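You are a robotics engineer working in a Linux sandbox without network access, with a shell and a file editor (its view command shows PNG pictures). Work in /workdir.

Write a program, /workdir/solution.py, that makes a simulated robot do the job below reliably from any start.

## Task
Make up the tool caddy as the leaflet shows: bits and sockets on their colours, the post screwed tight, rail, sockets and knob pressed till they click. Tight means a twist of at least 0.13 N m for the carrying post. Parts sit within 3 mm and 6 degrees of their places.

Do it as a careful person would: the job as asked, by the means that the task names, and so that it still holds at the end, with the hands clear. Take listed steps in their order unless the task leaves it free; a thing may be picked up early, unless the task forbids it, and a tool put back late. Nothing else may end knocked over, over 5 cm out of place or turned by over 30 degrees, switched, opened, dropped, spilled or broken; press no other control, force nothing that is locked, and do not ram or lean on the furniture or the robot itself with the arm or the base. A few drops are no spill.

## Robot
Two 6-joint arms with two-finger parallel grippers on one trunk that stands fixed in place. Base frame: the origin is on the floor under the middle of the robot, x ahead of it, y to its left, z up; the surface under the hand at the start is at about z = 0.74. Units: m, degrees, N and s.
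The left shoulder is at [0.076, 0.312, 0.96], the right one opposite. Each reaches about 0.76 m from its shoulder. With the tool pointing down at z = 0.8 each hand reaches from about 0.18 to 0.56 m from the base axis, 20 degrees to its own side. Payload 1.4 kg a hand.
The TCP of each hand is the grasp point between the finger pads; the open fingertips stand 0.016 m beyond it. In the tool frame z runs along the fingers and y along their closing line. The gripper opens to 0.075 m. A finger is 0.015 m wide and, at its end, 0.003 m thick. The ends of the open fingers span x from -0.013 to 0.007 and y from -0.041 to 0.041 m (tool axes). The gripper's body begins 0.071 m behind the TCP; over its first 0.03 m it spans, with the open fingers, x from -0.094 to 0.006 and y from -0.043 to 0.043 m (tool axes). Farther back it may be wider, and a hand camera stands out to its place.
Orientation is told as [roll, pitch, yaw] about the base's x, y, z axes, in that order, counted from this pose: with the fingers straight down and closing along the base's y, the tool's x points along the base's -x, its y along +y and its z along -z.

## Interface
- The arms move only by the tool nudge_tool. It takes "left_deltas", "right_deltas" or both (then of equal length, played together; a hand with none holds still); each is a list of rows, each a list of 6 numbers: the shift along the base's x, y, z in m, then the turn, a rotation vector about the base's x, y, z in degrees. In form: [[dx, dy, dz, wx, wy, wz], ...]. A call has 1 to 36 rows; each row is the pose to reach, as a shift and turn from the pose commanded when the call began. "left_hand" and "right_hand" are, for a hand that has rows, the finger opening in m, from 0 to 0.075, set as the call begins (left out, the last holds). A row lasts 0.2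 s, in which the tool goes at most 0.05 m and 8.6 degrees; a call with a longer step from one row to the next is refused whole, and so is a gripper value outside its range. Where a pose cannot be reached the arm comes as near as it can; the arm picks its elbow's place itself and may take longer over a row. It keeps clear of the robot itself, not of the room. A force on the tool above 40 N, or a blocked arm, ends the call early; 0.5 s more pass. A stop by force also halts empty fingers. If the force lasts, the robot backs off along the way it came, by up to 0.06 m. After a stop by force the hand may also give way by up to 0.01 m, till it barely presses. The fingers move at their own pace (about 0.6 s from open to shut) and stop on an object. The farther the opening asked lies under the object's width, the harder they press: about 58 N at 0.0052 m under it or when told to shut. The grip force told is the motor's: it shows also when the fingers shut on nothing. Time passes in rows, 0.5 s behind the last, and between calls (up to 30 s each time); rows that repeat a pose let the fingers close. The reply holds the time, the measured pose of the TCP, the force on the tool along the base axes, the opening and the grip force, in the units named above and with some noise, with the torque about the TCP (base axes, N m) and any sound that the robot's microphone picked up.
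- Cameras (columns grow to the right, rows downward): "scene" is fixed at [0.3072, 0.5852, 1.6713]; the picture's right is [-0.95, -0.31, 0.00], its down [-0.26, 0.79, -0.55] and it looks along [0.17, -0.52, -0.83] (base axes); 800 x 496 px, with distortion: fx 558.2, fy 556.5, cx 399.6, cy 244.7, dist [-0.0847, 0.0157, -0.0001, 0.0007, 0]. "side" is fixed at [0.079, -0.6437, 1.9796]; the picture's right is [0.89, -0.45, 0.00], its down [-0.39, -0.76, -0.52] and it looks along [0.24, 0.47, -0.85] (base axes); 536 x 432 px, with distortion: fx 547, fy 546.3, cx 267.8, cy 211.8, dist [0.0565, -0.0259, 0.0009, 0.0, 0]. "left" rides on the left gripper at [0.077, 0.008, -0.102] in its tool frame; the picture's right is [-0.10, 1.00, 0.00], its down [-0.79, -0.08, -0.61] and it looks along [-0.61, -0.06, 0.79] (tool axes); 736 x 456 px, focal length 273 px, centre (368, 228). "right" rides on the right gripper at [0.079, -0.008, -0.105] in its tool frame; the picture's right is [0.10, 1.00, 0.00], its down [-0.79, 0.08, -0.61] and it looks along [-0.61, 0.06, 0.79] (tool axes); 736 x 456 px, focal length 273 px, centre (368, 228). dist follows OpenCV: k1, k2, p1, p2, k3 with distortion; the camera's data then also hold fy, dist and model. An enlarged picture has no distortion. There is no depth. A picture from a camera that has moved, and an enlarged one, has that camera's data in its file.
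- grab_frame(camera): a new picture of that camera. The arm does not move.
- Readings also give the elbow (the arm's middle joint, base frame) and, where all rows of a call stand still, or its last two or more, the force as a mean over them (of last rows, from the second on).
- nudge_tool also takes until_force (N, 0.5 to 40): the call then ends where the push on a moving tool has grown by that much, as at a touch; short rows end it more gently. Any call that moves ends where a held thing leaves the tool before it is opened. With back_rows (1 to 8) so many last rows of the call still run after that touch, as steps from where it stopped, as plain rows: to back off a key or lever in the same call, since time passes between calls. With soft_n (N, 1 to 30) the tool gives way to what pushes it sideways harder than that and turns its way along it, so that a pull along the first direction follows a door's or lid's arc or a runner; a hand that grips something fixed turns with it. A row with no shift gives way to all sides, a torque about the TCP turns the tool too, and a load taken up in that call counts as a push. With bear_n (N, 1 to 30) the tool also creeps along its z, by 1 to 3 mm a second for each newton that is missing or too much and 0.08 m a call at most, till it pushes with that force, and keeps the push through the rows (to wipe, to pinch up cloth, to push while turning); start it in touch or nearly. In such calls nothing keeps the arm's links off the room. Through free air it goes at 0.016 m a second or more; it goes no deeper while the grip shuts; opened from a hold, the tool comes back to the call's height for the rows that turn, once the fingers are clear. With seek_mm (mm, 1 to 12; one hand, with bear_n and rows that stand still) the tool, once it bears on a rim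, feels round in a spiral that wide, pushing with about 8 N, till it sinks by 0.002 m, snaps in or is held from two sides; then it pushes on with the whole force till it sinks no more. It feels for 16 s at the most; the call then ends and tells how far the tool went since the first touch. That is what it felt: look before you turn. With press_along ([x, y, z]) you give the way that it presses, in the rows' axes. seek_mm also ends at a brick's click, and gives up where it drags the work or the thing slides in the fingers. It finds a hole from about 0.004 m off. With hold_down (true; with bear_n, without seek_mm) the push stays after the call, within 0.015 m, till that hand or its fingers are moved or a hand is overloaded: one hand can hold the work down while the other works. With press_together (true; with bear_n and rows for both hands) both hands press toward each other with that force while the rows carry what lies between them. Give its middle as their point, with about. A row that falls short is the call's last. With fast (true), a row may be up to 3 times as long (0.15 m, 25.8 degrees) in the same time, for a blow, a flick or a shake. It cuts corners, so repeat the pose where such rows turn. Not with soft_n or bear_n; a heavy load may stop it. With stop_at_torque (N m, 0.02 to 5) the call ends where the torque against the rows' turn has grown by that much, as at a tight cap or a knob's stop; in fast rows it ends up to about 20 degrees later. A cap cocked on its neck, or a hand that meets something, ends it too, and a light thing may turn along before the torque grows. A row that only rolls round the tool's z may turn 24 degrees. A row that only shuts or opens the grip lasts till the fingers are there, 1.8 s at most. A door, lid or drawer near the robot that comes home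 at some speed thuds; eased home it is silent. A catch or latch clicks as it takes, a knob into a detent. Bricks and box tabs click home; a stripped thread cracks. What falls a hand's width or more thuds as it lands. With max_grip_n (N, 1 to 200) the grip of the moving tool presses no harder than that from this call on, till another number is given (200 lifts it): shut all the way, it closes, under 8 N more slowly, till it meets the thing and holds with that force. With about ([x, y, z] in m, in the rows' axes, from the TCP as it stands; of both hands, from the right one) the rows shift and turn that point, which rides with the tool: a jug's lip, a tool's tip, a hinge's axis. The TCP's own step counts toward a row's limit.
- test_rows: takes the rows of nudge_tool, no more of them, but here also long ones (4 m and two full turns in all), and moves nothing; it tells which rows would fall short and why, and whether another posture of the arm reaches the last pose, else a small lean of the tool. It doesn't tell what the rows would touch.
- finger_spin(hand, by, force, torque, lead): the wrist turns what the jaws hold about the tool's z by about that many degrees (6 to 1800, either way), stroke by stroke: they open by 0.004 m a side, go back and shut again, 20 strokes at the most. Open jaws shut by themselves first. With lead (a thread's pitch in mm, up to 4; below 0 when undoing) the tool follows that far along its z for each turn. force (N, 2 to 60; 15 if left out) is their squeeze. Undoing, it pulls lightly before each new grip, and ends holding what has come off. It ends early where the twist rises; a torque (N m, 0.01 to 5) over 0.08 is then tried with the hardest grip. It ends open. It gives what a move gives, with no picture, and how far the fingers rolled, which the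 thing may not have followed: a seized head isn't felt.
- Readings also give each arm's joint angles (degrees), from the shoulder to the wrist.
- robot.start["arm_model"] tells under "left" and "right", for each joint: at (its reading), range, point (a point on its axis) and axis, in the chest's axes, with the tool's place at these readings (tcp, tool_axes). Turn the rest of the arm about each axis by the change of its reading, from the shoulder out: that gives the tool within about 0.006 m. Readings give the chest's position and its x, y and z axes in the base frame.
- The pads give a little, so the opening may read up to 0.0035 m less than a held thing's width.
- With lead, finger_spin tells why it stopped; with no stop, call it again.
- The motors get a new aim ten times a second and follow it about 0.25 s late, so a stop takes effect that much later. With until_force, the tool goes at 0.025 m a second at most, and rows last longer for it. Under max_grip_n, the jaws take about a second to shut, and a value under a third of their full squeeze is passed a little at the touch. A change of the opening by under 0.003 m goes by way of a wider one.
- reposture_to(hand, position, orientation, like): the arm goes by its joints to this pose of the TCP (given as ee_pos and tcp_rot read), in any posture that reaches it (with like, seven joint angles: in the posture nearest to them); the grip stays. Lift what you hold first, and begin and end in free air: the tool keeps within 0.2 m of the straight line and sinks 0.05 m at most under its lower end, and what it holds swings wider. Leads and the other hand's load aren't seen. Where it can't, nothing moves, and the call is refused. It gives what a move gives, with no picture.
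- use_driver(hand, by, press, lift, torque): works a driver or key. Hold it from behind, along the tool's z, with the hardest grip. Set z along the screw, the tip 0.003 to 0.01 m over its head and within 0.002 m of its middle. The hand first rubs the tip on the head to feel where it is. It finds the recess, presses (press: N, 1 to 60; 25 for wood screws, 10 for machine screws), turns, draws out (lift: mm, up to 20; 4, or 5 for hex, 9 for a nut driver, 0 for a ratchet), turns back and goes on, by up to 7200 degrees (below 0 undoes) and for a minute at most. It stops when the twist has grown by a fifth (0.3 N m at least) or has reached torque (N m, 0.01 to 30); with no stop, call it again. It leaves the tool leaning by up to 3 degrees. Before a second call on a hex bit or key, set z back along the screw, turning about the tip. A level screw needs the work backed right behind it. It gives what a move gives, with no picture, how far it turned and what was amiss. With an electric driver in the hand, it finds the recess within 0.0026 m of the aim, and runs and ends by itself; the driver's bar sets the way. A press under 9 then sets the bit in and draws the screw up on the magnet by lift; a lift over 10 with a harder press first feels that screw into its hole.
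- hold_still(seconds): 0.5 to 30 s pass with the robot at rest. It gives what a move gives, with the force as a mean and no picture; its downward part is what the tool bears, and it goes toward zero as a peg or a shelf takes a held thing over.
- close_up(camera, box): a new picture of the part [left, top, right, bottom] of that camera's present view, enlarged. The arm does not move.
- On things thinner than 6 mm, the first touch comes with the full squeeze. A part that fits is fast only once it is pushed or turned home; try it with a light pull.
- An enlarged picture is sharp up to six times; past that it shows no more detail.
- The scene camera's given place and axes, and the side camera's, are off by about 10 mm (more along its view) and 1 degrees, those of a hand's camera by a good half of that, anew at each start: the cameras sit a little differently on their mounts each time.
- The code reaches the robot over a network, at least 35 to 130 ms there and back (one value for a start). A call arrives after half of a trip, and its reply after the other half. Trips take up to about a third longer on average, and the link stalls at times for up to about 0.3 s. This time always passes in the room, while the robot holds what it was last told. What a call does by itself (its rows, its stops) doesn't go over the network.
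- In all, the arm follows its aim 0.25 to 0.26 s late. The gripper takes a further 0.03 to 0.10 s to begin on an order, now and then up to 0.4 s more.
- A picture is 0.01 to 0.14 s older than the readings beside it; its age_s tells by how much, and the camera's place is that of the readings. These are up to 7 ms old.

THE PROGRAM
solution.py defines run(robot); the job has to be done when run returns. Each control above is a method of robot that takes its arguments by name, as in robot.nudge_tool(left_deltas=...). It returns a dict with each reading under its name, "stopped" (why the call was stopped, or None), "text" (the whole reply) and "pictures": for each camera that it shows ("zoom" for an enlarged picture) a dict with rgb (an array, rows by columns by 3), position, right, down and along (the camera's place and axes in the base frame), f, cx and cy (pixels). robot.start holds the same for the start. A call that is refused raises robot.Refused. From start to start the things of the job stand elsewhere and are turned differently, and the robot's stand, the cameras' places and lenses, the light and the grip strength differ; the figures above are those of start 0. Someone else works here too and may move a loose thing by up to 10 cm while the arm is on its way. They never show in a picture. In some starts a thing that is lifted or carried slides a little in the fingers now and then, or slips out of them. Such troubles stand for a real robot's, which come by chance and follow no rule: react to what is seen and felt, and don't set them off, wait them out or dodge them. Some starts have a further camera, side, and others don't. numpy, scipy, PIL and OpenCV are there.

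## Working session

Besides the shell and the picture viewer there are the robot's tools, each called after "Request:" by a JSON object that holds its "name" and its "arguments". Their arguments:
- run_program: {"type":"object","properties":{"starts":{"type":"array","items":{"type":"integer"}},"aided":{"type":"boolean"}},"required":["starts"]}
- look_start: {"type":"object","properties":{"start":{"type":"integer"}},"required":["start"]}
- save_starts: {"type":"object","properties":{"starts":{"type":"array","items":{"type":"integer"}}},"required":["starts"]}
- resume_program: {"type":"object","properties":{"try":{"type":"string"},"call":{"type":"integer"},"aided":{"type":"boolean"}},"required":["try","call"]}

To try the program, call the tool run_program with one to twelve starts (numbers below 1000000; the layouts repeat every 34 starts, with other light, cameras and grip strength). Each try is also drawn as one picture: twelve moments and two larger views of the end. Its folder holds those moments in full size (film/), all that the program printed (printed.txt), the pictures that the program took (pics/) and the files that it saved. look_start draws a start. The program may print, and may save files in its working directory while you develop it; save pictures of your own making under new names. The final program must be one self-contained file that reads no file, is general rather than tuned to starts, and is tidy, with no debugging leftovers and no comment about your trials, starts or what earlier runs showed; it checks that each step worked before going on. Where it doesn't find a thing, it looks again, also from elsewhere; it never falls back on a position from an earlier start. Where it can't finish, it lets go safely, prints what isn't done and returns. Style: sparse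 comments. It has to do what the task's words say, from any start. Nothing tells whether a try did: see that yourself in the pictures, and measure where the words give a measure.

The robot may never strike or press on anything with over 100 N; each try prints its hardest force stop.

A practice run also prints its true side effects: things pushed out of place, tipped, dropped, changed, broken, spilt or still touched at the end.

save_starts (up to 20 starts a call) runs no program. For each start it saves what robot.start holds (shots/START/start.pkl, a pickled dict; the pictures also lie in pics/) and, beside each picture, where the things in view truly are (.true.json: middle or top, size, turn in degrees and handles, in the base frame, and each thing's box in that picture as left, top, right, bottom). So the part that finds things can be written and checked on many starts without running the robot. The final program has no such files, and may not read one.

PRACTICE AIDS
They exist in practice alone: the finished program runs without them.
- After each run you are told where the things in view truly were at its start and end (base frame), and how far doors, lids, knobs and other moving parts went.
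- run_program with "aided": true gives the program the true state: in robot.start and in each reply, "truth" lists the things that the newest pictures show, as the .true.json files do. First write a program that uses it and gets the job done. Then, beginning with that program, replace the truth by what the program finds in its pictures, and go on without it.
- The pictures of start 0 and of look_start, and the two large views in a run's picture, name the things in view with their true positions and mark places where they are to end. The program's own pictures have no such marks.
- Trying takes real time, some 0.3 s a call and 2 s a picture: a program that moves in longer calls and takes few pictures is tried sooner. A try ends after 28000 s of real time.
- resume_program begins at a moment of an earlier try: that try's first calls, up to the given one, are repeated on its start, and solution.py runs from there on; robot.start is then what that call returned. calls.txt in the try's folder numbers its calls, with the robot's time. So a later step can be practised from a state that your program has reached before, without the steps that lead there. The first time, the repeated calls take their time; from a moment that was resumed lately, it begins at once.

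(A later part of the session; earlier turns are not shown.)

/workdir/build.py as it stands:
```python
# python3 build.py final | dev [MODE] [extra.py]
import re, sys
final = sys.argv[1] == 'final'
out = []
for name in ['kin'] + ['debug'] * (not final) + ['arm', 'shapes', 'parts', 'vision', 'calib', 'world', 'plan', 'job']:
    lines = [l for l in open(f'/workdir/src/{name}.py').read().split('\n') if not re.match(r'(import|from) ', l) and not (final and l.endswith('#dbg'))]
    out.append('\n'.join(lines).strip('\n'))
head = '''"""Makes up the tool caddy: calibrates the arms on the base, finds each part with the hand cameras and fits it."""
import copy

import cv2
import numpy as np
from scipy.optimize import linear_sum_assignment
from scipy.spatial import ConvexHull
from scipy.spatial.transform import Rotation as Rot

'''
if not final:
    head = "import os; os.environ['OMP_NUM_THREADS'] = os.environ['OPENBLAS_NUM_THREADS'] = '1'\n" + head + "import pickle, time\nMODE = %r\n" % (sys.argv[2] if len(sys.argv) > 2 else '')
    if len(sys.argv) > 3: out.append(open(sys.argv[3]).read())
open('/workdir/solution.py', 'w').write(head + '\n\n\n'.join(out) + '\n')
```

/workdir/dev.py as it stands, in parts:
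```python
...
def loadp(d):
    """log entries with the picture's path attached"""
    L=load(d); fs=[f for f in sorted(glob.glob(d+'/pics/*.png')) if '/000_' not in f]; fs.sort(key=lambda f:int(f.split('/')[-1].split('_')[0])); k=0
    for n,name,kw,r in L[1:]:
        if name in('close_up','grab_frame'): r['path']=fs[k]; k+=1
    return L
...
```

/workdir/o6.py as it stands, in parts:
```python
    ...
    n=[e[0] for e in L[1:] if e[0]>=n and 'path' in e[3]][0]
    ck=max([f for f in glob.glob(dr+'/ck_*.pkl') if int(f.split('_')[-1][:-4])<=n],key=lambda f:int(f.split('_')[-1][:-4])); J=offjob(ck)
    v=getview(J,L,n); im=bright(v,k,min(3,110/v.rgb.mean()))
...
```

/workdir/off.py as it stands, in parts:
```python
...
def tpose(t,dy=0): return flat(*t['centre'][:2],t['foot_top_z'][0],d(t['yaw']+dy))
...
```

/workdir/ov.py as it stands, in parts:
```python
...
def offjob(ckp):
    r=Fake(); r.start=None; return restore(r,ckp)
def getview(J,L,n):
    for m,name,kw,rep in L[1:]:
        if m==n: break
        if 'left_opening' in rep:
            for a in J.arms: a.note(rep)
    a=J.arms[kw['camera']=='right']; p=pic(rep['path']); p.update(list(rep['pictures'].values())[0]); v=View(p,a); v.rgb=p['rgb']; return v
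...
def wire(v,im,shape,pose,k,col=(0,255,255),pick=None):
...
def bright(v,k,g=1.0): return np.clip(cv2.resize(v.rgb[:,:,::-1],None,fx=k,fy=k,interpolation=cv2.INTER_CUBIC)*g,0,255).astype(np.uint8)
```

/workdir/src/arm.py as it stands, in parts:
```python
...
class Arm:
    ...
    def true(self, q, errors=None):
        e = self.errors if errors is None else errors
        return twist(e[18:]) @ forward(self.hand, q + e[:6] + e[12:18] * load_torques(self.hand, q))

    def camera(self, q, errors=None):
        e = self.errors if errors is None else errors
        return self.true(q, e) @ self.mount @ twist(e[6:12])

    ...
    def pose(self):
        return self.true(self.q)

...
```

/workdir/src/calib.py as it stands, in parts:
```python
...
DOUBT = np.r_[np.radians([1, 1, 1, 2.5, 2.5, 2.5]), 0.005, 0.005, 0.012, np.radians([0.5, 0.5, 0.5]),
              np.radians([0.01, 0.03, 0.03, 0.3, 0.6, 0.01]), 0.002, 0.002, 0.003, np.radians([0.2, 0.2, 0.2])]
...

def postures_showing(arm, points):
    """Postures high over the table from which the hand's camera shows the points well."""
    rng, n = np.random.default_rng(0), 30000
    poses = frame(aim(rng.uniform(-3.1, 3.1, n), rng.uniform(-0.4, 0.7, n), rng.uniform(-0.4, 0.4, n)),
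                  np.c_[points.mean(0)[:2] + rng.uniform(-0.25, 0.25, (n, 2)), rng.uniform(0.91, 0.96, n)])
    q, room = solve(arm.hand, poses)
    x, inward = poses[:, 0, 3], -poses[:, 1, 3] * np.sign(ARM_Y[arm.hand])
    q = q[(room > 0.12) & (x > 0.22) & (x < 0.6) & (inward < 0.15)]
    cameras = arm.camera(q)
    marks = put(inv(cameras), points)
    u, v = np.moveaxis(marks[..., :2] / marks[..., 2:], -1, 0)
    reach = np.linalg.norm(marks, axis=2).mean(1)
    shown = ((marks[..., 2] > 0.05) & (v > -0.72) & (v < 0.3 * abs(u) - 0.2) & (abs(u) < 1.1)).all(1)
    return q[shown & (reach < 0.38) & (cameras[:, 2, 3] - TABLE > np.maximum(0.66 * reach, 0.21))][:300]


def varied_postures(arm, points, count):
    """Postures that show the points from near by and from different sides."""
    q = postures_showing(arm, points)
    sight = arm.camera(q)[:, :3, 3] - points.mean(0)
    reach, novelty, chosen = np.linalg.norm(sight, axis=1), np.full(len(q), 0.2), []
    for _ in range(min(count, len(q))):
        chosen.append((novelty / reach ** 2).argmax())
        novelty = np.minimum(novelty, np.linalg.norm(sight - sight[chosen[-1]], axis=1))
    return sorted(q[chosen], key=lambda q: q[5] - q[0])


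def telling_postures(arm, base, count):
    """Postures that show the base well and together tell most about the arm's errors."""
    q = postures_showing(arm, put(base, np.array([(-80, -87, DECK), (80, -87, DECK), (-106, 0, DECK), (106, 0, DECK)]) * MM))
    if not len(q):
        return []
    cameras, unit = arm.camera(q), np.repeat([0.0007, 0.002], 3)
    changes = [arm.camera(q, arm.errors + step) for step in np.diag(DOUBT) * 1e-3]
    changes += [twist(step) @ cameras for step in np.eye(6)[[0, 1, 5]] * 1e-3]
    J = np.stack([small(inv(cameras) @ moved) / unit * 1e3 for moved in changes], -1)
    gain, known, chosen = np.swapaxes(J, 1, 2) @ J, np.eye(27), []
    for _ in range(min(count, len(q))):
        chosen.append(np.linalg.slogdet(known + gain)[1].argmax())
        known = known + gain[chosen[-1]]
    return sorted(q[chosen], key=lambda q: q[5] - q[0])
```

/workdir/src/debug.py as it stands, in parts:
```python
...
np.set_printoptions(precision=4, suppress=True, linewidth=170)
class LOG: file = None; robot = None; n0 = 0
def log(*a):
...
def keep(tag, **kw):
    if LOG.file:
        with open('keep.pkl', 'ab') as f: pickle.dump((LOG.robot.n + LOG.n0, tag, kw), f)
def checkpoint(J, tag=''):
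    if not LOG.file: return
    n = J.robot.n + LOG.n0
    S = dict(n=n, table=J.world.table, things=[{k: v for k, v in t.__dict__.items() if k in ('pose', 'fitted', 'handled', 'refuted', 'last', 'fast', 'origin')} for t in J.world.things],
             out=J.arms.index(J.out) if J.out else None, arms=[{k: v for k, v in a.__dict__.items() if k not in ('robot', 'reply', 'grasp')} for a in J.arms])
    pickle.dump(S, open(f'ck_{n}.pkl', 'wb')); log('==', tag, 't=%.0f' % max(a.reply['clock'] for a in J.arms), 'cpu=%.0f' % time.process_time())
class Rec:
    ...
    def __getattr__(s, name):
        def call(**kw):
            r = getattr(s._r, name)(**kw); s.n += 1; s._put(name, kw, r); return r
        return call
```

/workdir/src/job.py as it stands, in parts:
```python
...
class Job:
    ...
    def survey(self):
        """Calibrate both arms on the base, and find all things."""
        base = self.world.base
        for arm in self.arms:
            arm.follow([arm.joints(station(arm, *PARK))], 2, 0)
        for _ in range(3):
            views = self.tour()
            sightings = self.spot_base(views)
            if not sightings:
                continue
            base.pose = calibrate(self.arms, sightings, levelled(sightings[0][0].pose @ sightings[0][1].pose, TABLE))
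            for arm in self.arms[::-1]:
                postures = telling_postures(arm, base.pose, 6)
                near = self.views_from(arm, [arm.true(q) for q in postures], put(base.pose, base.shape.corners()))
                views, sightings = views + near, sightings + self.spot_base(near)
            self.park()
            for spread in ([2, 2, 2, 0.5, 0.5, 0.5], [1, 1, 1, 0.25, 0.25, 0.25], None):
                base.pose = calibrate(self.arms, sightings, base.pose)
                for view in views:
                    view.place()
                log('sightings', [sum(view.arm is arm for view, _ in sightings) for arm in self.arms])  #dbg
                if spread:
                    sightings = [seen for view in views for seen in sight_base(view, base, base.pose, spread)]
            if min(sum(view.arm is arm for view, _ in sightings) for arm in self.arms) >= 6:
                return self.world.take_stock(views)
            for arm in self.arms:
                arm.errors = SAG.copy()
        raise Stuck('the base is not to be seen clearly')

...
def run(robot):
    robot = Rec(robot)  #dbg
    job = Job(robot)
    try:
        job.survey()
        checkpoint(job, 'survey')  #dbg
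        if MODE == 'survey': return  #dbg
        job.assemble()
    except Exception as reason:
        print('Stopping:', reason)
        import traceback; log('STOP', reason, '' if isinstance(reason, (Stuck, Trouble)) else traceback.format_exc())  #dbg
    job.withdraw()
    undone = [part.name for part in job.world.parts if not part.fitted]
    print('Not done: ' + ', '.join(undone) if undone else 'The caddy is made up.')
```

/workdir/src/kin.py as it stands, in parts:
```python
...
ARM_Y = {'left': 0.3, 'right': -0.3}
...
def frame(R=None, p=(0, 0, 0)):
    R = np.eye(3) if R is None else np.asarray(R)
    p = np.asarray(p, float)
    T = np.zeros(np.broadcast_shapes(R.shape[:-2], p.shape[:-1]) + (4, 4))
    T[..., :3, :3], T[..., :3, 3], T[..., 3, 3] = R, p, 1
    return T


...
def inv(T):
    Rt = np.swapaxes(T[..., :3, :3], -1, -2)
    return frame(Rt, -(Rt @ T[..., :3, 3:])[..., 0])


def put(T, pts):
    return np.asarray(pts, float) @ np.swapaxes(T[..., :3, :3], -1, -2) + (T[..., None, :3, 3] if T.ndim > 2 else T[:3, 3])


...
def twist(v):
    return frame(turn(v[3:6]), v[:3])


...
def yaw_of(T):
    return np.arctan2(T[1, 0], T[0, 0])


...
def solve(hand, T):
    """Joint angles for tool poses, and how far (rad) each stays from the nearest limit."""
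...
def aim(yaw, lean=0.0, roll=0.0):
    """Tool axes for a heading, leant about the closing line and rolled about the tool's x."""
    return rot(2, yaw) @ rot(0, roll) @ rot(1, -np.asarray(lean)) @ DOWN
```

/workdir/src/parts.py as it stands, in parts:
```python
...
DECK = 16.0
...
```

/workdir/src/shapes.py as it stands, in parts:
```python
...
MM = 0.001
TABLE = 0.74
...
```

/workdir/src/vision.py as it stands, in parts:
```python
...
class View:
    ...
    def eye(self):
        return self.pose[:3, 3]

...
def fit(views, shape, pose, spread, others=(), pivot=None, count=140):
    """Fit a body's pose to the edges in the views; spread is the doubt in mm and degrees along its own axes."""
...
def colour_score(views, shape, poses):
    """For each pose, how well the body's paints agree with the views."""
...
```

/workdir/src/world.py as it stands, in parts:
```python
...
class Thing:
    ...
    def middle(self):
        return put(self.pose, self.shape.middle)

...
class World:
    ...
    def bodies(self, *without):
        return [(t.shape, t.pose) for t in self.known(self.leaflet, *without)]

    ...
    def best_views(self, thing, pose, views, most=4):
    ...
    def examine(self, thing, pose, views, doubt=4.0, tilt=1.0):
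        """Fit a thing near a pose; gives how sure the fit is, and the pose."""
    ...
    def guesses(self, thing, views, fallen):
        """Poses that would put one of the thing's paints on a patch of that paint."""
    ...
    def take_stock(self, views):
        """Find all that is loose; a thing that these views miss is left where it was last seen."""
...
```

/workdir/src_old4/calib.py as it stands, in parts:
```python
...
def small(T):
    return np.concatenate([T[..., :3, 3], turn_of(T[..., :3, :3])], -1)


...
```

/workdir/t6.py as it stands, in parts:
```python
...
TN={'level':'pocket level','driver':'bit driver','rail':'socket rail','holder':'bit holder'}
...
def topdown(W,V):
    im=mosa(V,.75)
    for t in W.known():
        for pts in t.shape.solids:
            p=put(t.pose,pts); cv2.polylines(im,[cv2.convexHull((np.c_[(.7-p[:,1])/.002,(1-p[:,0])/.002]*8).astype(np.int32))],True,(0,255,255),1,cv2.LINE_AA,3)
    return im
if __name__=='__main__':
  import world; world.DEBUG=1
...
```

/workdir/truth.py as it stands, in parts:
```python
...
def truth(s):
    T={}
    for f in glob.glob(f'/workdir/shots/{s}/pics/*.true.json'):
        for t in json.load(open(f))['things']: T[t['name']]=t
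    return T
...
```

View /workdir/o.png

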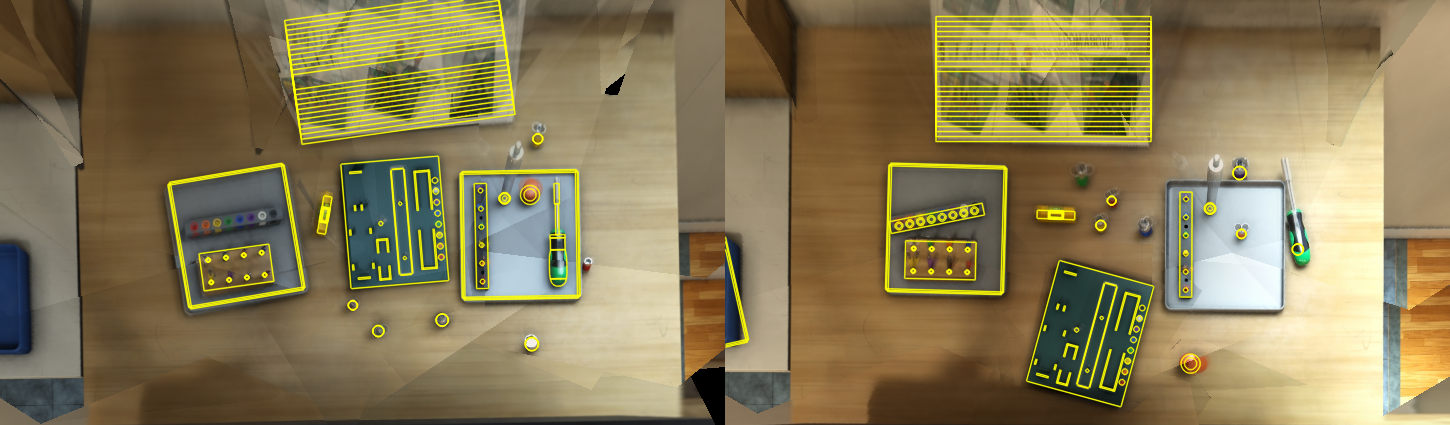

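```bash
cd /workdir && cp -r src src_old6 && python3 - <<'EOF'
import re
p='src/calib.py'; s=open(p).read()
old=s[s.index('def postures_showing'):s.index('def varied_postures')]
new='''def postures_showing(arm, points, farthest):
    """Postures high over the table from which the hand's camera shows the points well."""
    rng, n = np.random.default_rng(0), 30000
    poses = frame(aim(rng.uniform(-3.1, 3.1, n), rng.uniform(-0.4, 0.7, n), rng.uniform(-0.4, 0.4, n)),
                  np.c_[points.mean(0)[:2] + rng.uniform(-1, 1, (n, 2)) * (0.25, farthest - 0.13), rng.uniform(0.91, 0.97, n)])
    q, room = solve(arm.hand, poses)
    x, inward = poses[:, 0, 3], -poses[:, 1, 3] * np.sign(ARM_Y[arm.hand])
    q = q[(room > 0.12) & (x > 0.22) & (x < 0.6) & (inward < 0.15) & (inward > -0.5)]
    cameras = arm.camera(q)
    marks = put(inv(cameras), points)
    u, v = np.moveaxis(marks[..., :2] / marks[..., 2:], -1, 0)
    reach = np.linalg.norm(marks, axis=2).mean(1)
    shown = ((marks[..., 2] > 0.05) & (v > -0.72) & (v < 0.3 * abs(u) - 0.2) & (abs(u) < 1.1)).all(1)
    return q[shown & (reach < farthest) & (cameras[:, 2, 3] - TABLE > np.clip(0.66 * reach, 0.21, 0.28))][:300]


'''
s=s.replace(old,new).replace("q = postures_showing(arm, points)\n","q = postures_showing(arm, points, 0.38)\n")
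old=s[s.index('def telling_postures'):]
new='''def telling_postures(arm, base, count):
    """Postures that show the base well and together tell most about the arm's errors."""
    q = postures_showing(arm, put(base, np.array([(-80, -87, DECK), (80, -87, DECK), (-106, 0, DECK), (106, 0, DECK)]) * MM), 0.58)
    if not len(q):
        return []
    seen = inv(arm.camera(q)) @ base
    noise = np.repeat([0.002, 0.007], 3) * np.linalg.norm(seen[:, :3, 3], axis=1)[:, None]
    changes = [arm.camera(q, arm.errors + step) for step in np.diag(DOUBT) * 1e-3]
    changes += [twist(step) @ arm.camera(q) for step in np.eye(6)[[0, 1, 5]] * 1e-3]
    J = np.stack([small(inv(base) @ moved @ seen) / noise * 1e3 for moved in changes], -1)
    gain, known, chosen = np.swapaxes(J, 1, 2) @ J, np.eye(27), []
    for _ in range(min(count, len(q))):
        chosen.append(np.linalg.slogdet(known + gain)[1].argmax())
        known = known + gain[chosen[-1]]
        gain[chosen[-1]] = 0
    return sorted(q[chosen], key=lambda q: q[5] - q[0])
'''
s=s.replace(old,new); open(p,'w').write(s)
p='src/job.py'; s=open(p).read()
s=s.replace("telling_postures(arm, base.pose, 6)","telling_postures(arm, base.pose, 8)"); open(p,'w').write(s)
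p='src/debug.py'; s=open(p).read()
s=s.replace("class LOG: file = None; robot = None; n0 = 0","class LOG: file = None; robot = None; n0 = 0; job = None; looked = False")
s=s.replace("            r = getattr(s._r, name)(**kw); s.n += 1;","""            if LOG.looked and LOG.job: keep('state', poses=[t.pose for t in LOG.job.world.things], errors=[a.errors for a in LOG.job.arms], grasps=[a.grasp and (a.grasp.thing.name, a.grasp.hold) for a in LOG.job.arms])
            LOG.looked = name == 'close_up'
            r = getattr(s._r, name)(**kw); s.n += 1;""")
s=s.replace("'cpu=%.0f' % time.process_time())","'cpu=%.0f' % time.process_time(), 'MB=%d' % (__import__('resource').getrusage(0).ru_maxrss / 1000))")
open(p,'w').write(s)
p='src/job.py'; s=open(p).read()
s=s.replace("    job = Job(robot)\n    try:","    job = Job(robot)\n    LOG.job = job  #dbg\n    try:"); open(p,'w').write(s)
EOF
cat > t10.py <<'EOF'
from ov import *
J=offjob('runs/026_start4/ck_54.pkl')
for a in J.arms:
    Q=telling_postures(a,J.world.base.pose,8)
    for q in Q: print(a.hand,np.degrees(q).round(),a.true(q)[:3,3].round(2),np.linalg.norm(a.camera(q)[:3,3]-J.world.base.pose[:3,3]).round(2))
EOF
OMP_NUM_THREADS=1 python3 t10.py; python3 build.py dev survey; free -m | head -2; df -h /workdir | tail -1
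```

```text
left [-19.  12.  95.  71. -23. -93.] [0.37 0.18 0.96] 0.49
left [-40.  40.  69.  40. -19. -44.] [ 0.46 -0.04  0.91] 0.29
left [-34.  40.  65.  38.   9. -10.] [0.53 0.04 0.94] 0.33
left [-62.  45.  58.  65.   8. -36.] [ 0.33 -0.08  0.91] 0.37
left [-13.  30.  76.  69. -26.  53.] [0.42 0.13 0.97] 0.44
left [-37.   3. 117.  40.  -3.  88.] [0.31 0.06 0.92] 0.43
left [-32.  52.  41.  76. -19. 109.] [ 0.47 -0.04  0.95] 0.35
left [-53.  47.  51.  70.  16. 111.] [ 0.39 -0.1   0.93] 0.36
right [  14.   41.   63.   69.   -8. -106.] [ 0.53 -0.15  0.92] 0.3
right [ 12.   3. 118.  58.   4. -94.] [ 0.33 -0.18  0.92] 0.4
right [   5.   37.   75.   43.   10. -100.] [ 0.58 -0.17  0.94] 0.31
right [ 48.  33.  81.  75. -21.  24.] [ 0.35 -0.08  0.92] 0.4
right [ 36.  49.  48.  74. -22.  46.] [ 0.5  -0.08  0.95] 0.35
right [ 11.  15. 109.  24.  15.  51.] [ 0.49 -0.2   0.92] 0.35
right [ 7. 42. 61. 80. 22. 52.] [ 0.48 -0.21  0.92] 0.37
right [ 2. 40. 70. 50. 32. 62.] [ 0.57 -0.22  0.92] 0.34
               total        used        free      shared  buff/cache   available
Mem:            3987         376        3541          13         292        3610
/dev/vda        252G  2.7G   79G   4% /
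```

Request:
{"name": "run_program", "arguments": {"starts": [102,103,104,105,106,107,108,109], "aided": true}}

```text
start 102: the program ran to its end; ended at 87 s after 64 calls; force stops 0; side effects: none; picture: runs/027_start102/film.png
truly, at the start (base frame, m): caddy base middle [0.485, 0.031, 0.757], turned -95.0 degrees; bit holder middle [0.539, 0.317, 0.754], turned 74.0 degrees; red ringed bit middle [0.433, 0.26, 0.769], turned -90.0 degrees; orange ringed bit middle [0.478, 0.296, 0.769], turned -90.0 degrees; yellow ringed bit middle [0.433, 0.368, 0.769], turned -90.0 degrees; green ringed bit middle [0.478, 0.332, 0.769], turned -90.0 degrees; blue ringed bit middle [0.478, 0.26, 0.769], turned -90.0 degrees; purple ringed bit middle [0.433, 0.332, 0.769], turned -90.0 degrees; white ringed bit middle [0.478, 0.368, 0.769], turned -90.0 degrees; black ringed bit middle [0.433, 0.296, 0.769], turned -90.0 degrees; pocket level middle [0.711, 0.359, 0.751], turned 67.0 degrees; bit driver middle [0.47, -0.424, 0.753], turned -94.0 degrees; socket rail middle [0.518, -0.169, 0.753], turned 0.0 degrees; red ringed socket middle [0.466, -0.335, 0.758], turned 93.0 degrees; orange ringed socket middle [0.632, 0.002, 0.754], turned -130.0 degrees; yellow ringed socket middle [0.582, -0.345, 0.758], turned -117.0 degrees
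truly, at the end (base frame, m): caddy base middle [0.485, 0.031, 0.757], turned -95.0 degrees; bit holder middle [0.539, 0.317, 0.754], turned 74.0 degrees; red ringed bit middle [0.433, 0.26, 0.769], turned -90.0 degrees; orange ringed bit middle [0.478, 0.296, 0.769], turned -90.0 degrees; yellow ringed bit middle [0.433, 0.368, 0.769], turned -90.0 degrees; green ringed bit middle [0.478, 0.332, 0.769], turned -90.0 degrees; blue ringed bit middle [0.478, 0.26, 0.769], turned -90.0 degrees; purple ringed bit middle [0.433, 0.332, 0.769], turned -90.0 degrees; white ringed bit middle [0.478, 0.368, 0.769], turned -90.0 degrees; black ringed bit middle [0.433, 0.296, 0.769], turned -90.0 degrees; pocket level middle [0.711, 0.359, 0.751], turned 67.0 degrees; bit driver middle [0.47, -0.424, 0.753], turned -94.0 degrees; socket rail middle [0.518, -0.169, 0.753], turned 0.0 degrees; red ringed socket middle [0.466, -0.335, 0.758], turned 93.0 degrees; orange ringed socket middle [0.632, 0.002, 0.754], turned -130.0 degrees; yellow ringed socket middle [0.582, -0.345, 0.758], turned -117.0 degrees

start 103: the program ran to its end; ended at 85 s after 64 calls; force stops 0; side effects: none; picture: runs/027_start103/film.png
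truly, at the start (base frame, m): caddy base middle [0.474, -0.08, 0.757], turned 92.0 degrees; bit holder middle [0.706, 0.271, 0.75], turned -84.0 degrees; red ringed bit middle [0.433, 0.16, 0.769], turned -90.0 degrees; orange ringed bit middle [0.478, 0.196, 0.769], turned -90.0 degrees; yellow ringed bit middle [0.433, 0.268, 0.769], turned -90.0 degrees; green ringed bit middle [0.478, 0.232, 0.769], turned -90.0 degrees; blue ringed bit middle [0.478, 0.16, 0.769], turned -90.0 degrees; purple ringed bit middle [0.433, 0.232, 0.769], turned -90.0 degrees; white ringed bit middle [0.478, 0.268, 0.769], turned -90.0 degrees; black ringed bit middle [0.433, 0.196, 0.769], turned -90.0 degrees; pocket level middle [0.668, -0.013, 0.751], turned 162.0 degrees; bit driver middle [0.393, -0.396, 0.757], turned 85.0 degrees; socket rail middle [0.518, -0.269, 0.753], turned 0.0 degrees; red ringed socket middle [0.613, -0.114, 0.754], turned -127.0 degrees; orange ringed socket middle [0.603, -0.076, 0.754], turned 82.0 degrees; yellow ringed socket middle [0.672, -0.18, 0.754], turned -86.0 degrees
truly, at the end (base frame, m): caddy base middle [0.474, -0.08, 0.757], turned 92.0 degrees; bit holder middle [0.706, 0.271, 0.75], turned -84.0 degrees; red ringed bit middle [0.433, 0.16, 0.769], turned -90.0 degrees; orange ringed bit middle [0.478, 0.196, 0.769], turned -90.0 degrees; yellow ringed bit middle [0.433, 0.268, 0.769], turned -90.0 degrees; green ringed bit middle [0.478, 0.232, 0.769], turned -90.0 degrees; blue ringed bit middle [0.478, 0.16, 0.769], turned -90.0 degrees; purple ringed bit middle [0.433, 0.232, 0.769], turned -90.0 degrees; white ringed bit middle [0.478, 0.268, 0.769], turned -90.0 degrees; black ringed bit middle [0.433, 0.196, 0.769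], turned -90.0 degrees; pocket level middle [0.668, -0.013, 0.751], turned 162.0 degrees; bit driver middle [0.393, -0.396, 0.757], turned 85.0 degrees; socket rail middle [0.518, -0.269, 0.753], turned 0.0 degrees; red ringed socket middle [0.613, -0.114, 0.754], turned -127.0 degrees; orange ringed socket middle [0.603, -0.076, 0.754], turned 82.0 degrees; yellow ringed socket middle [0.672, -0.18, 0.754], turned -86.0 degrees

start 104: the program ran to its end; ended at 83 s after 63 calls; force stops 0; side effects: none; picture: runs/027_start104/film.png
truly, at the start (base frame, m): caddy base middle [0.514, -0.115, 0.757], turned -91.0 degrees; bit holder middle [0.526, 0.169, 0.754], turned -101.0 degrees; red ringed bit middle [0.433, 0.11, 0.769], turned -90.0 degrees; orange ringed bit middle [0.478, 0.146, 0.769], turned -90.0 degrees; yellow ringed bit middle [0.433, 0.218, 0.769], turned -90.0 degrees; green ringed bit middle [0.478, 0.182, 0.769], turned -90.0 degrees; blue ringed bit middle [0.478, 0.11, 0.769], turned -90.0 degrees; purple ringed bit middle [0.433, 0.182, 0.769], turned -90.0 degrees; white ringed bit middle [0.478, 0.218, 0.769], turned -90.0 degrees; black ringed bit middle [0.433, 0.146, 0.769], turned -90.0 degrees; pocket level middle [0.682, 0.077, 0.751], turned 112.0 degrees; bit driver middle [0.398, -0.478, 0.757], turned 104.0 degrees; socket rail middle [0.335, -0.281, 0.749], turned 69.0 degrees; red ringed socket middle [0.685, -0.087, 0.754], turned -127.0 degrees; orange ringed socket middle [0.367, -0.087, 0.754], turned 79.0 degrees; yellow ringed socket middle [0.73, -0.363, 0.754], turned 114.0 degrees
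truly, at the end (base frame, m): caddy base middle [0.514, -0.115, 0.757], turned -91.0 degrees; bit holder middle [0.526, 0.169, 0.754], turned -101.0 degrees; red ringed bit middle [0.433, 0.11, 0.769], turned -90.0 degrees; orange ringed bit middle [0.478, 0.146, 0.769], turned -90.0 degrees; yellow ringed bit middle [0.433, 0.218, 0.769], turned -90.0 degrees; green ringed bit middle [0.478, 0.182, 0.769], turned -90.0 degrees; blue ringed bit middle [0.478, 0.11, 0.769], turned -90.0 degrees; purple ringed bit middle [0.433, 0.182, 0.769], turned -90.0 degrees; white ringed bit middle [0.478, 0.218, 0.769], turned -90.0 degrees; black ringed bit middle [0.433, 0.146, 0.769], turned -90.0 degrees; pocket level middle [0.682, 0.077, 0.751], turned 112.0 degrees; bit driver middle [0.398, -0.478, 0.757], turned 104.0 degrees; socket rail middle [0.335, -0.281, 0.749], turned 69.0 degrees; red ringed socket middle [0.685, -0.087, 0.754], turned -127.0 degrees; orange ringed socket middle [0.367, -0.087, 0.754], turned 79.0 degrees; yellow ringed socket middle [0.73, -0.363, 0.754], turned 114.0 degrees

start 105: the program ran to its end; ended at 91 s after 64 calls; force stops 0; side effects: none; picture: runs/027_start105/film.png
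truly, at the start (base frame, m): caddy base middle [0.505, -0.041, 0.757], turned 176.0 degrees; bit holder middle [0.62, 0.201, 0.754], turned -90.0 degrees; red ringed bit middle [0.505, 0.158, 0.769], turned -90.0 degrees; orange ringed bit middle [0.55, 0.194, 0.769], turned -90.0 degrees; yellow ringed bit middle [0.505, 0.266, 0.769], turned -90.0 degrees; green ringed bit middle [0.55, 0.23, 0.769], turned -90.0 degrees; blue ringed bit middle [0.55, 0.158, 0.769], turned -90.0 degrees; purple ringed bit middle [0.505, 0.23, 0.769], turned -90.0 degrees; white ringed bit middle [0.55, 0.266, 0.769], turned -90.0 degrees; black ringed bit middle [0.505, 0.194, 0.769], turned -90.0 degrees; pocket level middle [0.538, 0.379, 0.751], turned -40.0 degrees; bit driver middle [0.395, -0.482, 0.753], turned 177.0 degrees; socket rail middle [0.705, -0.136, 0.749], turned 103.0 degrees; red ringed socket middle [0.573, -0.248, 0.758], turned 143.0 degrees; orange ringed socket middle [0.522, -0.518, 0.754], turned 90.0 degrees; yellow ringed socket middle [0.346, -0.217, 0.754], turned -45.0 degrees
truly, at the end (base frame, m): caddy base middle [0.505, -0.041, 0.757], turned 176.0 degrees; bit holder middle [0.62, 0.201, 0.754], turned -90.0 degrees; red ringed bit middle [0.505, 0.158, 0.769], turned -90.0 degrees; orange ringed bit middle [0.55, 0.194, 0.769], turned -90.0 degrees; yellow ringed bit middle [0.505, 0.266, 0.769], turned -90.0 degrees; green ringed bit middle [0.55, 0.23, 0.769], turned -90.0 degrees; blue ringed bit middle [0.55, 0.158, 0.769], turned -90.0 degrees; purple ringed bit middle [0.505, 0.23, 0.769], turned -90.0 degrees; white ringed bit middle [0.55, 0.266, 0.769], turned -90.0 degrees; black ringed bit middle [0.505, 0.194, 0.769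], turned -90.0 degrees; pocket level middle [0.538, 0.379, 0.751], turned -40.0 degrees; bit driver middle [0.395, -0.482, 0.753], turned 177.0 degrees; socket rail middle [0.705, -0.136, 0.749], turned 103.0 degrees; red ringed socket middle [0.573, -0.248, 0.758], turned 143.0 degrees; orange ringed socket middle [0.522, -0.518, 0.754], turned 90.0 degrees; yellow ringed socket middle [0.346, -0.217, 0.754], turned -45.0 degrees

start 106: the program ran to its end; ended at 82 s after 62 calls; force stops 0; side effects: none; picture: runs/027_start106/film.png
truly, at the start (base frame, m): caddy base middle [0.55, -0.097, 0.757], turned 3.0 degrees; bit holder middle [0.557, 0.219, 0.754], turned -82.0 degrees; red ringed bit middle [0.449, 0.161, 0.769], turned -82.0 degrees; orange ringed bit middle [0.488, 0.203, 0.769], turned -82.0 degrees; yellow ringed bit middle [0.434, 0.268, 0.769], turned -82.0 degrees; green ringed bit middle [0.483, 0.238, 0.769], turned -82.0 degrees; blue ringed bit middle [0.493, 0.167, 0.769], turned -82.0 degrees; purple ringed bit middle [0.439, 0.232, 0.769], turned -82.0 degrees; white ringed bit middle [0.478, 0.274, 0.769], turned -82.0 degrees; black ringed bit middle [0.444, 0.197, 0.769], turned -82.0 degrees; pocket level middle [0.568, 0.043, 0.751], turned -12.0 degrees; bit driver middle [0.518, -0.421, 0.757], turned -90.0 degrees; socket rail middle [0.518, -0.269, 0.753], turned 0.0 degrees; red ringed socket middle [0.455, -0.478, 0.754], turned 71.0 degrees; orange ringed socket middle [0.387, -0.01, 0.754], turned 150.0 degrees; yellow ringed socket middle [0.71, -0.387, 0.754], turned 2.0 degrees
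truly, at the end (base frame, m): caddy base middle [0.55, -0.097, 0.757], turned 3.0 degrees; bit holder middle [0.557, 0.219, 0.754], turned -82.0 degrees; red ringed bit middle [0.449, 0.161, 0.769], turned -82.0 degrees; orange ringed bit middle [0.488, 0.203, 0.769], turned -82.0 degrees; yellow ringed bit middle [0.434, 0.268, 0.769], turned -82.0 degrees; green ringed bit middle [0.483, 0.238, 0.769], turned -82.0 degrees; blue ringed bit middle [0.493, 0.167, 0.769], turned -82.0 degrees; purple ringed bit middle [0.439, 0.232, 0.769], turned -82.0 degrees; white ringed bit middle [0.478, 0.274, 0.769], turned -82.0 degrees; black ringed bit middle [0.444, 0.197, 0.769], turned -82.0 degrees; pocket level middle [0.568, 0.043, 0.751], turned -12.0 degrees; bit driver middle [0.518, -0.421, 0.757], turned -90.0 degrees; socket rail middle [0.518, -0.269, 0.753], turned 0.0 degrees; red ringed socket middle [0.455, -0.478, 0.754], turned 71.0 degrees; orange ringed socket middle [0.387, -0.01, 0.754], turned 150.0 degrees; yellow ringed socket middle [0.71, -0.387, 0.754], turned 2.0 degrees

start 107: the program ran to its end; ended at 86 s after 66 calls; force stops 0; side effects: none; picture: runs/027_start107/film.png
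truly, at the start (base frame, m): caddy base middle [0.568, -0.022, 0.757], turned -90.0 degrees; bit holder middle [0.635, 0.284, 0.754], turned -92.0 degrees; red ringed bit middle [0.519, 0.245, 0.769], turned -92.0 degrees; orange ringed bit middle [0.565, 0.28, 0.769], turned -92.0 degrees; yellow ringed bit middle [0.523, 0.353, 0.769], turned -92.0 degrees; green ringed bit middle [0.566, 0.316, 0.769], turned -92.0 degrees; blue ringed bit middle [0.564, 0.244, 0.769], turned -92.0 degrees; purple ringed bit middle [0.521, 0.317, 0.769], turned -92.0 degrees; white ringed bit middle [0.568, 0.352, 0.769], turned -92.0 degrees; black ringed bit middle [0.52, 0.281, 0.769], turned -92.0 degrees; pocket level middle [0.331, 0.257, 0.751], turned -92.0 degrees; bit driver middle [0.568, -0.371, 0.757], turned -90.0 degrees; socket rail middle [0.568, -0.219, 0.753], turned 0.0 degrees; red ringed socket middle [0.533, -0.283, 0.758], turned 176.0 degrees; orange ringed socket middle [0.762, -0.385, 0.754], turned 16.0 degrees; yellow ringed socket middle [0.417, 0.036, 0.754], turned -66.0 degrees
truly, at the end (base frame, m): caddy base middle [0.568, -0.022, 0.757], turned -90.0 degrees; bit holder middle [0.635, 0.284, 0.754], turned -92.0 degrees; red ringed bit middle [0.519, 0.245, 0.769], turned -92.0 degrees; orange ringed bit middle [0.565, 0.28, 0.769], turned -92.0 degrees; yellow ringed bit middle [0.523, 0.353, 0.769], turned -92.0 degrees; green ringed bit middle [0.566, 0.316, 0.769], turned -92.0 degrees; blue ringed bit middle [0.564, 0.244, 0.769], turned -92.0 degrees; purple ringed bit middle [0.521, 0.317, 0.769], turned -92.0 degrees; white ringed bit middle [0.568, 0.352, 0.769], turned -92.0 degrees; black ringed bit middle [0.52, 0.281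, 0.769], turned -92.0 degrees; pocket level middle [0.331, 0.257, 0.751], turned -92.0 degrees; bit driver middle [0.568, -0.371, 0.757], turned -90.0 degrees; socket rail middle [0.568, -0.219, 0.753], turned 0.0 degrees; red ringed socket middle [0.533, -0.283, 0.758], turned 176.0 degrees; orange ringed socket middle [0.762, -0.385, 0.754], turned 16.0 degrees; yellow ringed socket middle [0.417, 0.036, 0.754], turned -66.0 degrees

start 108: the program ran to its end; ended at 80 s after 61 calls; force stops 0; side effects: none; picture: runs/027_start108/film.png
truly, at the start (base frame, m): caddy base middle [0.339, -0.029, 0.757], turned -15.0 degrees; bit holder middle [0.569, 0.279, 0.754], turned -79.0 degrees; red ringed bit middle [0.461, 0.218, 0.769], turned -91.0 degrees; orange ringed bit middle [0.507, 0.253, 0.769], turned -91.0 degrees; yellow ringed bit middle [0.463, 0.326, 0.769], turned -91.0 degrees; green ringed bit middle [0.507, 0.289, 0.769], turned -91.0 degrees; blue ringed bit middle [0.506, 0.217, 0.769], turned -91.0 degrees; purple ringed bit middle [0.462, 0.29, 0.769], turned -91.0 degrees; white ringed bit middle [0.508, 0.325, 0.769], turned -91.0 degrees; black ringed bit middle [0.462, 0.254, 0.769], turned -91.0 degrees; pocket level middle [0.576, 0.039, 0.751], turned -93.0 degrees; bit driver middle [0.58, -0.434, 0.756], turned -78.0 degrees; socket rail middle [0.518, -0.219, 0.753], turned 0.0 degrees; red ringed socket middle [0.605, -0.072, 0.754], turned -163.0 degrees; orange ringed socket middle [0.542, -0.33, 0.758], turned -13.0 degrees; yellow ringed socket middle [0.555, -0.049, 0.754], turned -50.0 degrees
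truly, at the end (base frame, m): caddy base middle [0.339, -0.029, 0.757], turned -15.0 degrees; bit holder middle [0.569, 0.279, 0.754], turned -79.0 degrees; red ringed bit middle [0.461, 0.218, 0.769], turned -91.0 degrees; orange ringed bit middle [0.507, 0.253, 0.769], turned -91.0 degrees; yellow ringed bit middle [0.463, 0.326, 0.769], turned -91.0 degrees; green ringed bit middle [0.507, 0.289, 0.769], turned -91.0 degrees; blue ringed bit middle [0.506, 0.217, 0.769], turned -91.0 degrees; purple ringed bit middle [0.462, 0.29, 0.769], turned -91.0 degrees; white ringed bit middle [0.508, 0.325, 0.769], turned -91.0 degrees; black ringed bit middle [0.462, 0.254, 0.769], turned -91.0 degrees; pocket level middle [0.576, 0.039, 0.751], turned -93.0 degrees; bit driver middle [0.58, -0.434, 0.756], turned -78.0 degrees; socket rail middle [0.518, -0.219, 0.753], turned 0.0 degrees; red ringed socket middle [0.605, -0.072, 0.754], turned -163.0 degrees; orange ringed socket middle [0.542, -0.33, 0.758], turned -13.0 degrees; yellow ringed socket middle [0.555, -0.049, 0.754], turned -50.0 degrees

start 109: the program ran to its end; ended at 85 s after 63 calls; force stops 0; side effects: none; picture: runs/027_start109/film.png
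truly, at the start (base frame, m): caddy base middle [0.518, -0.072, 0.757], turned -90.0 degrees; bit holder middle [0.317, 0.365, 0.75], turned -80.0 degrees; red ringed bit middle [0.454, 0.187, 0.769], turned -88.0 degrees; orange ringed bit middle [0.497, 0.225, 0.769], turned -88.0 degrees; yellow ringed bit middle [0.449, 0.295, 0.769], turned -88.0 degrees; green ringed bit middle [0.496, 0.261, 0.769], turned -88.0 degrees; blue ringed bit middle [0.499, 0.189, 0.769], turned -88.0 degrees; purple ringed bit middle [0.451, 0.259, 0.769], turned -88.0 degrees; white ringed bit middle [0.494, 0.297, 0.769], turned -88.0 degrees; black ringed bit middle [0.452, 0.223, 0.769], turned -88.0 degrees; pocket level middle [0.685, -0.016, 0.751], turned -88.0 degrees; bit driver middle [0.526, -0.414, 0.757], turned -88.0 degrees; socket rail middle [0.521, -0.262, 0.753], turned 2.0 degrees; red ringed socket middle [0.502, -0.469, 0.754], turned -72.0 degrees; orange ringed socket middle [0.379, -0.259, 0.754], turned -49.0 degrees; yellow ringed socket middle [0.333, -0.327, 0.754], turned 113.0 degrees
truly, at the end (base frame, m): caddy base middle [0.518, -0.072, 0.757], turned -90.0 degrees; bit holder middle [0.317, 0.365, 0.75], turned -80.0 degrees; red ringed bit middle [0.454, 0.187, 0.769], turned -88.0 degrees; orange ringed bit middle [0.497, 0.225, 0.769], turned -88.0 degrees; yellow ringed bit middle [0.449, 0.295, 0.769], turned -88.0 degrees; green ringed bit middle [0.496, 0.261, 0.769], turned -88.0 degrees; blue ringed bit middle [0.499, 0.189, 0.769], turned -88.0 degrees; purple ringed bit middle [0.451, 0.259, 0.769], turned -88.0 degrees; white ringed bit middle [0.494, 0.297, 0.769], turned -88.0 degrees; black ringed bit middle [0.452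, 0.223, 0.769], turned -88.0 degrees; pocket level middle [0.685, -0.016, 0.751], turned -88.0 degrees; bit driver middle [0.526, -0.414, 0.757], turned -88.0 degrees; socket rail middle [0.521, -0.262, 0.753], turned 2.0 degrees; red ringed socket middle [0.502, -0.469, 0.754], turned -72.0 degrees; orange ringed socket middle [0.379, -0.259, 0.754], turned -49.0 degrees; yellow ringed socket middle [0.333, -0.327, 0.754], turned 113.0 degrees
```

```bash
cd /workdir && grep -h "==" runs/027*/dbg.txt | head -3 && cat > bench.py <<'EOF'
# python3 bench.py [-p] dirs... : run take_stock offline on the survey pictures
from ov import *
import world as wm, debug
from t6 import topdown, TN
def survey_of(dr):
    ck=min(glob.glob(dr+'/ck_*.pkl'),key=lambda f:int(f.split('_')[-1][:-4])); n=int(ck.split('_')[-1][:-4]); L=loadp(dr); J=offjob(ck)
    V=[getview(J,L,e[0]) for e in L[1:] if e[0]<=n and 'path' in e[3]]
    return J,V,truth(int(dr.split('start')[-1])%34)
def err(t,T):
    n=TN.get(t.name,t.name.replace(' ',' ringed '))
    if n not in T or t.pose is None: return None
    return np.linalg.norm(t.middle[:2]-T[n]['centre'][:2])*1e3
if __name__=='__main__':
    ims=[]; pics='-p' in sys.argv
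    for dr in [a for a in sys.argv[1:] if a[0]!='-']:
        J,V,T=survey_of(dr); W=World(); W.base.pose=J.world.base.pose; S={}; t0=time.time()
        wm.log=lambda *a:S.__setitem__(a[1],a[2]) if a[0]=='found' else S.setdefault('m',[]).append(a[0][0]+a[0][-3:]) if a[0][:4]!='bits' else None
        W.take_stock(V); o=''
        for t in (W.holder,W.rail,W.driver,W.level,W.knob,*W.sockets,W.post):
            e=err(t,T); o+=' %s%s%s'%(t.name[:2],S.get(t.name,'')[1:],'!' if t.pose is None else '' if e is None else '(%.0f)'%e)
        eb=[err(b,T) for b in W.bits]
        print(dr[-3:],''.join(S['m']),o,'bits',max(99 if e is None else round(e) for e in eb),'%.0fs'%(time.time()-t0),flush=True)
        if pics: im=topdown(W,V); cv2.putText(im,dr[-3:],(5,20),0,.7,(255,255,255),2); ims.append(im[20:400,40:700])
    if pics:
        while len(ims)%2: ims.append(ims[0]*0)
        cv2.imwrite('o.png',np.vstack([np.hstack(ims[i:i+2]) for i in range(0,len(ims),2)]))
EOF
OMP_NUM_THREADS=1 python3 bench.py -p runs/027*
```

```text
  64 == survey t=87 cpu=52 MB=261
  64 == survey t=84 cpu=51 MB=261
  63 == survey t=83 cpu=50 MB=261
102 t.60t.58l.58b.60  ho.76(2) ra.65(2) dr.14! le.78(4) kn.63 re.77(1) or.63(2) ye.73(3) gr.73 bl.29 pu.79 po.71 bits 3 20s
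103 t.60t.59l.50b.64  ho.60(5) ra.47(11) dr.57(10) le.89(12) kn.68 re.78(11) or.79(11) ye.70(11) gr.82 bl.73 pu.79 po.50 bits 10 19s
104 t.62t.60l.51b.65  ho.64(6) ra.72(4) dr.66(5) le.77(7) kn.82 re.73(7) or.81(5) ye.75(5) gr.79 bl.67 pu.75 po.61 bits 7 17s
105 t.63t.56l.48b.62  ho.42(10) ra.61(11) dr.46(13) le.91(10) kn.63 re.66(9) or.61(11) ye.72(10) gr.68 bl.75 pu.69 po.63 bits 10 18s
106 t.62t.60l.47b.58  ho.41(24) ra.52(16) dr.60(18) le.89(19) kn.45 re.42(21) or.76(12) ye.69(25) gr.67 bl.67 pu.71 po.77 bits 21 18s
107 t.58t.57l.48b.64  ho.43(15) ra.35(24) dr.49(25) le.73(9) kn.71 re.63(27) or.60(27) ye.66(16) gr.48 bl.30 pu.31 po.54 bits 14 17s
108 t.62t.58l.49b.65  ho.53(8) ra.59(13) dr.32(7) le.59(7) kn.55 re.67(9) or.82(14) ye.81(10) gr.68 bl.52 pu.64 po.72 bits 5 17s
109 t.64t.51l.34b.64  ho.80(14) ra.35(10) dr.64(8) le.69(11) kn.65 re.45(9) or.80(9) ye.71(9) gr.79 bl.70 pu.79 po.60 bits 12 28s
```

View /workdir/o.png

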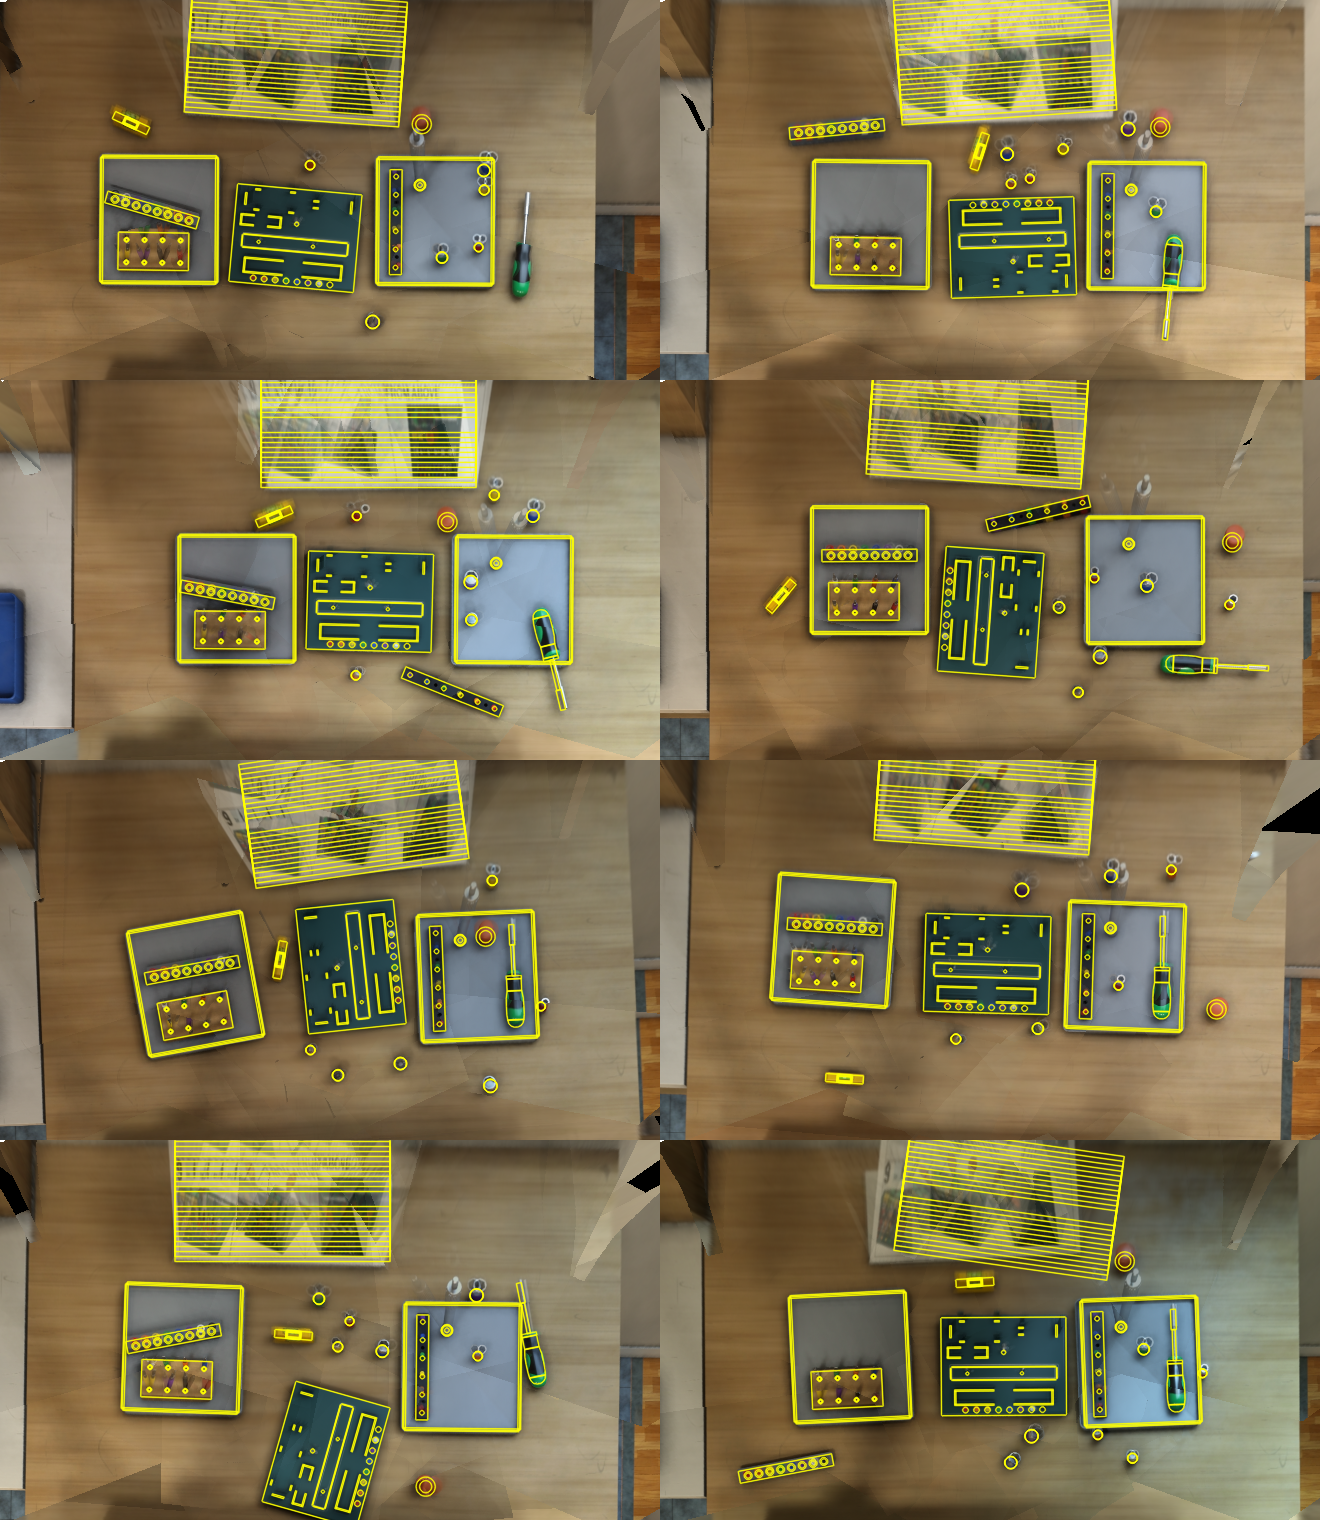

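```bash
cd /workdir && cat > t11.py <<'EOF'
from bench import *
J,V,T=survey_of('runs/027_start102'); W=J.world
t=W.driver; poses=W.guesses(t,V,False); m=colour_score(V,t.shape,poses); k=np.argsort(-m)[:6]
for i in k: print(m[i].round(2),poses[i][:3,3].round(3),np.degrees(yaw_of(poses[i])).round())
tp=tpose(T['bit driver'],90); print(tp[:3,3],np.degrees(yaw_of(tp)),colour_score(V,t.shape,tp[None]),W.examine(t,tp,V)[0])
for i in k[:3]:
    vs=W.best_views(t,poses[i],V); f=fit(vs,t.shape,poses[i],[4,4,1.5,1,1,3.2],W.bodies(t)); print(len(vs),f.support,colour_score(vs,t.shape,f.pose[None]),f.pose[:3,3])
vs=W.best_views(t,tp,V); ims=[wire(v,bright(v,.9),t.shape,tp,.9) for v in vs[:2]]
J,V,T=survey_of('runs/027_start109'); W=J.world
ims+=[bright(v,.9) for v in (V[3],V[9])]
cv2.imwrite('o.png',np.vstack([np.hstack(ims[:2]),np.hstack(ims[2:])]))
EOF
OMP_NUM_THREADS=1 python3 t11.py
```

```text
0.6 [ 0.372 -0.411  0.74 ] 177.0
0.59 [ 0.372 -0.416  0.74 ] 180.0
0.57 [ 0.478 -0.404  0.74 ] 12.0
0.56 [ 0.465 -0.371  0.74 ] 33.0
0.56 [ 0.479 -0.409  0.74 ] 9.0
0.56 [ 0.372 -0.421  0.74 ] -177.0
[ 0.47  -0.424  0.74 ] -4.0 [0.6915] 0.5314198069302755
4 0.41711128884470167 [0.6273] [ 0.3713 -0.4181  0.7421]
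4 0.40874975834392113 [0.619] [ 0.3713 -0.4173  0.7423]
4 0.3278618509171083 [0.5007] [ 0.4762 -0.3952  0.7423]
```

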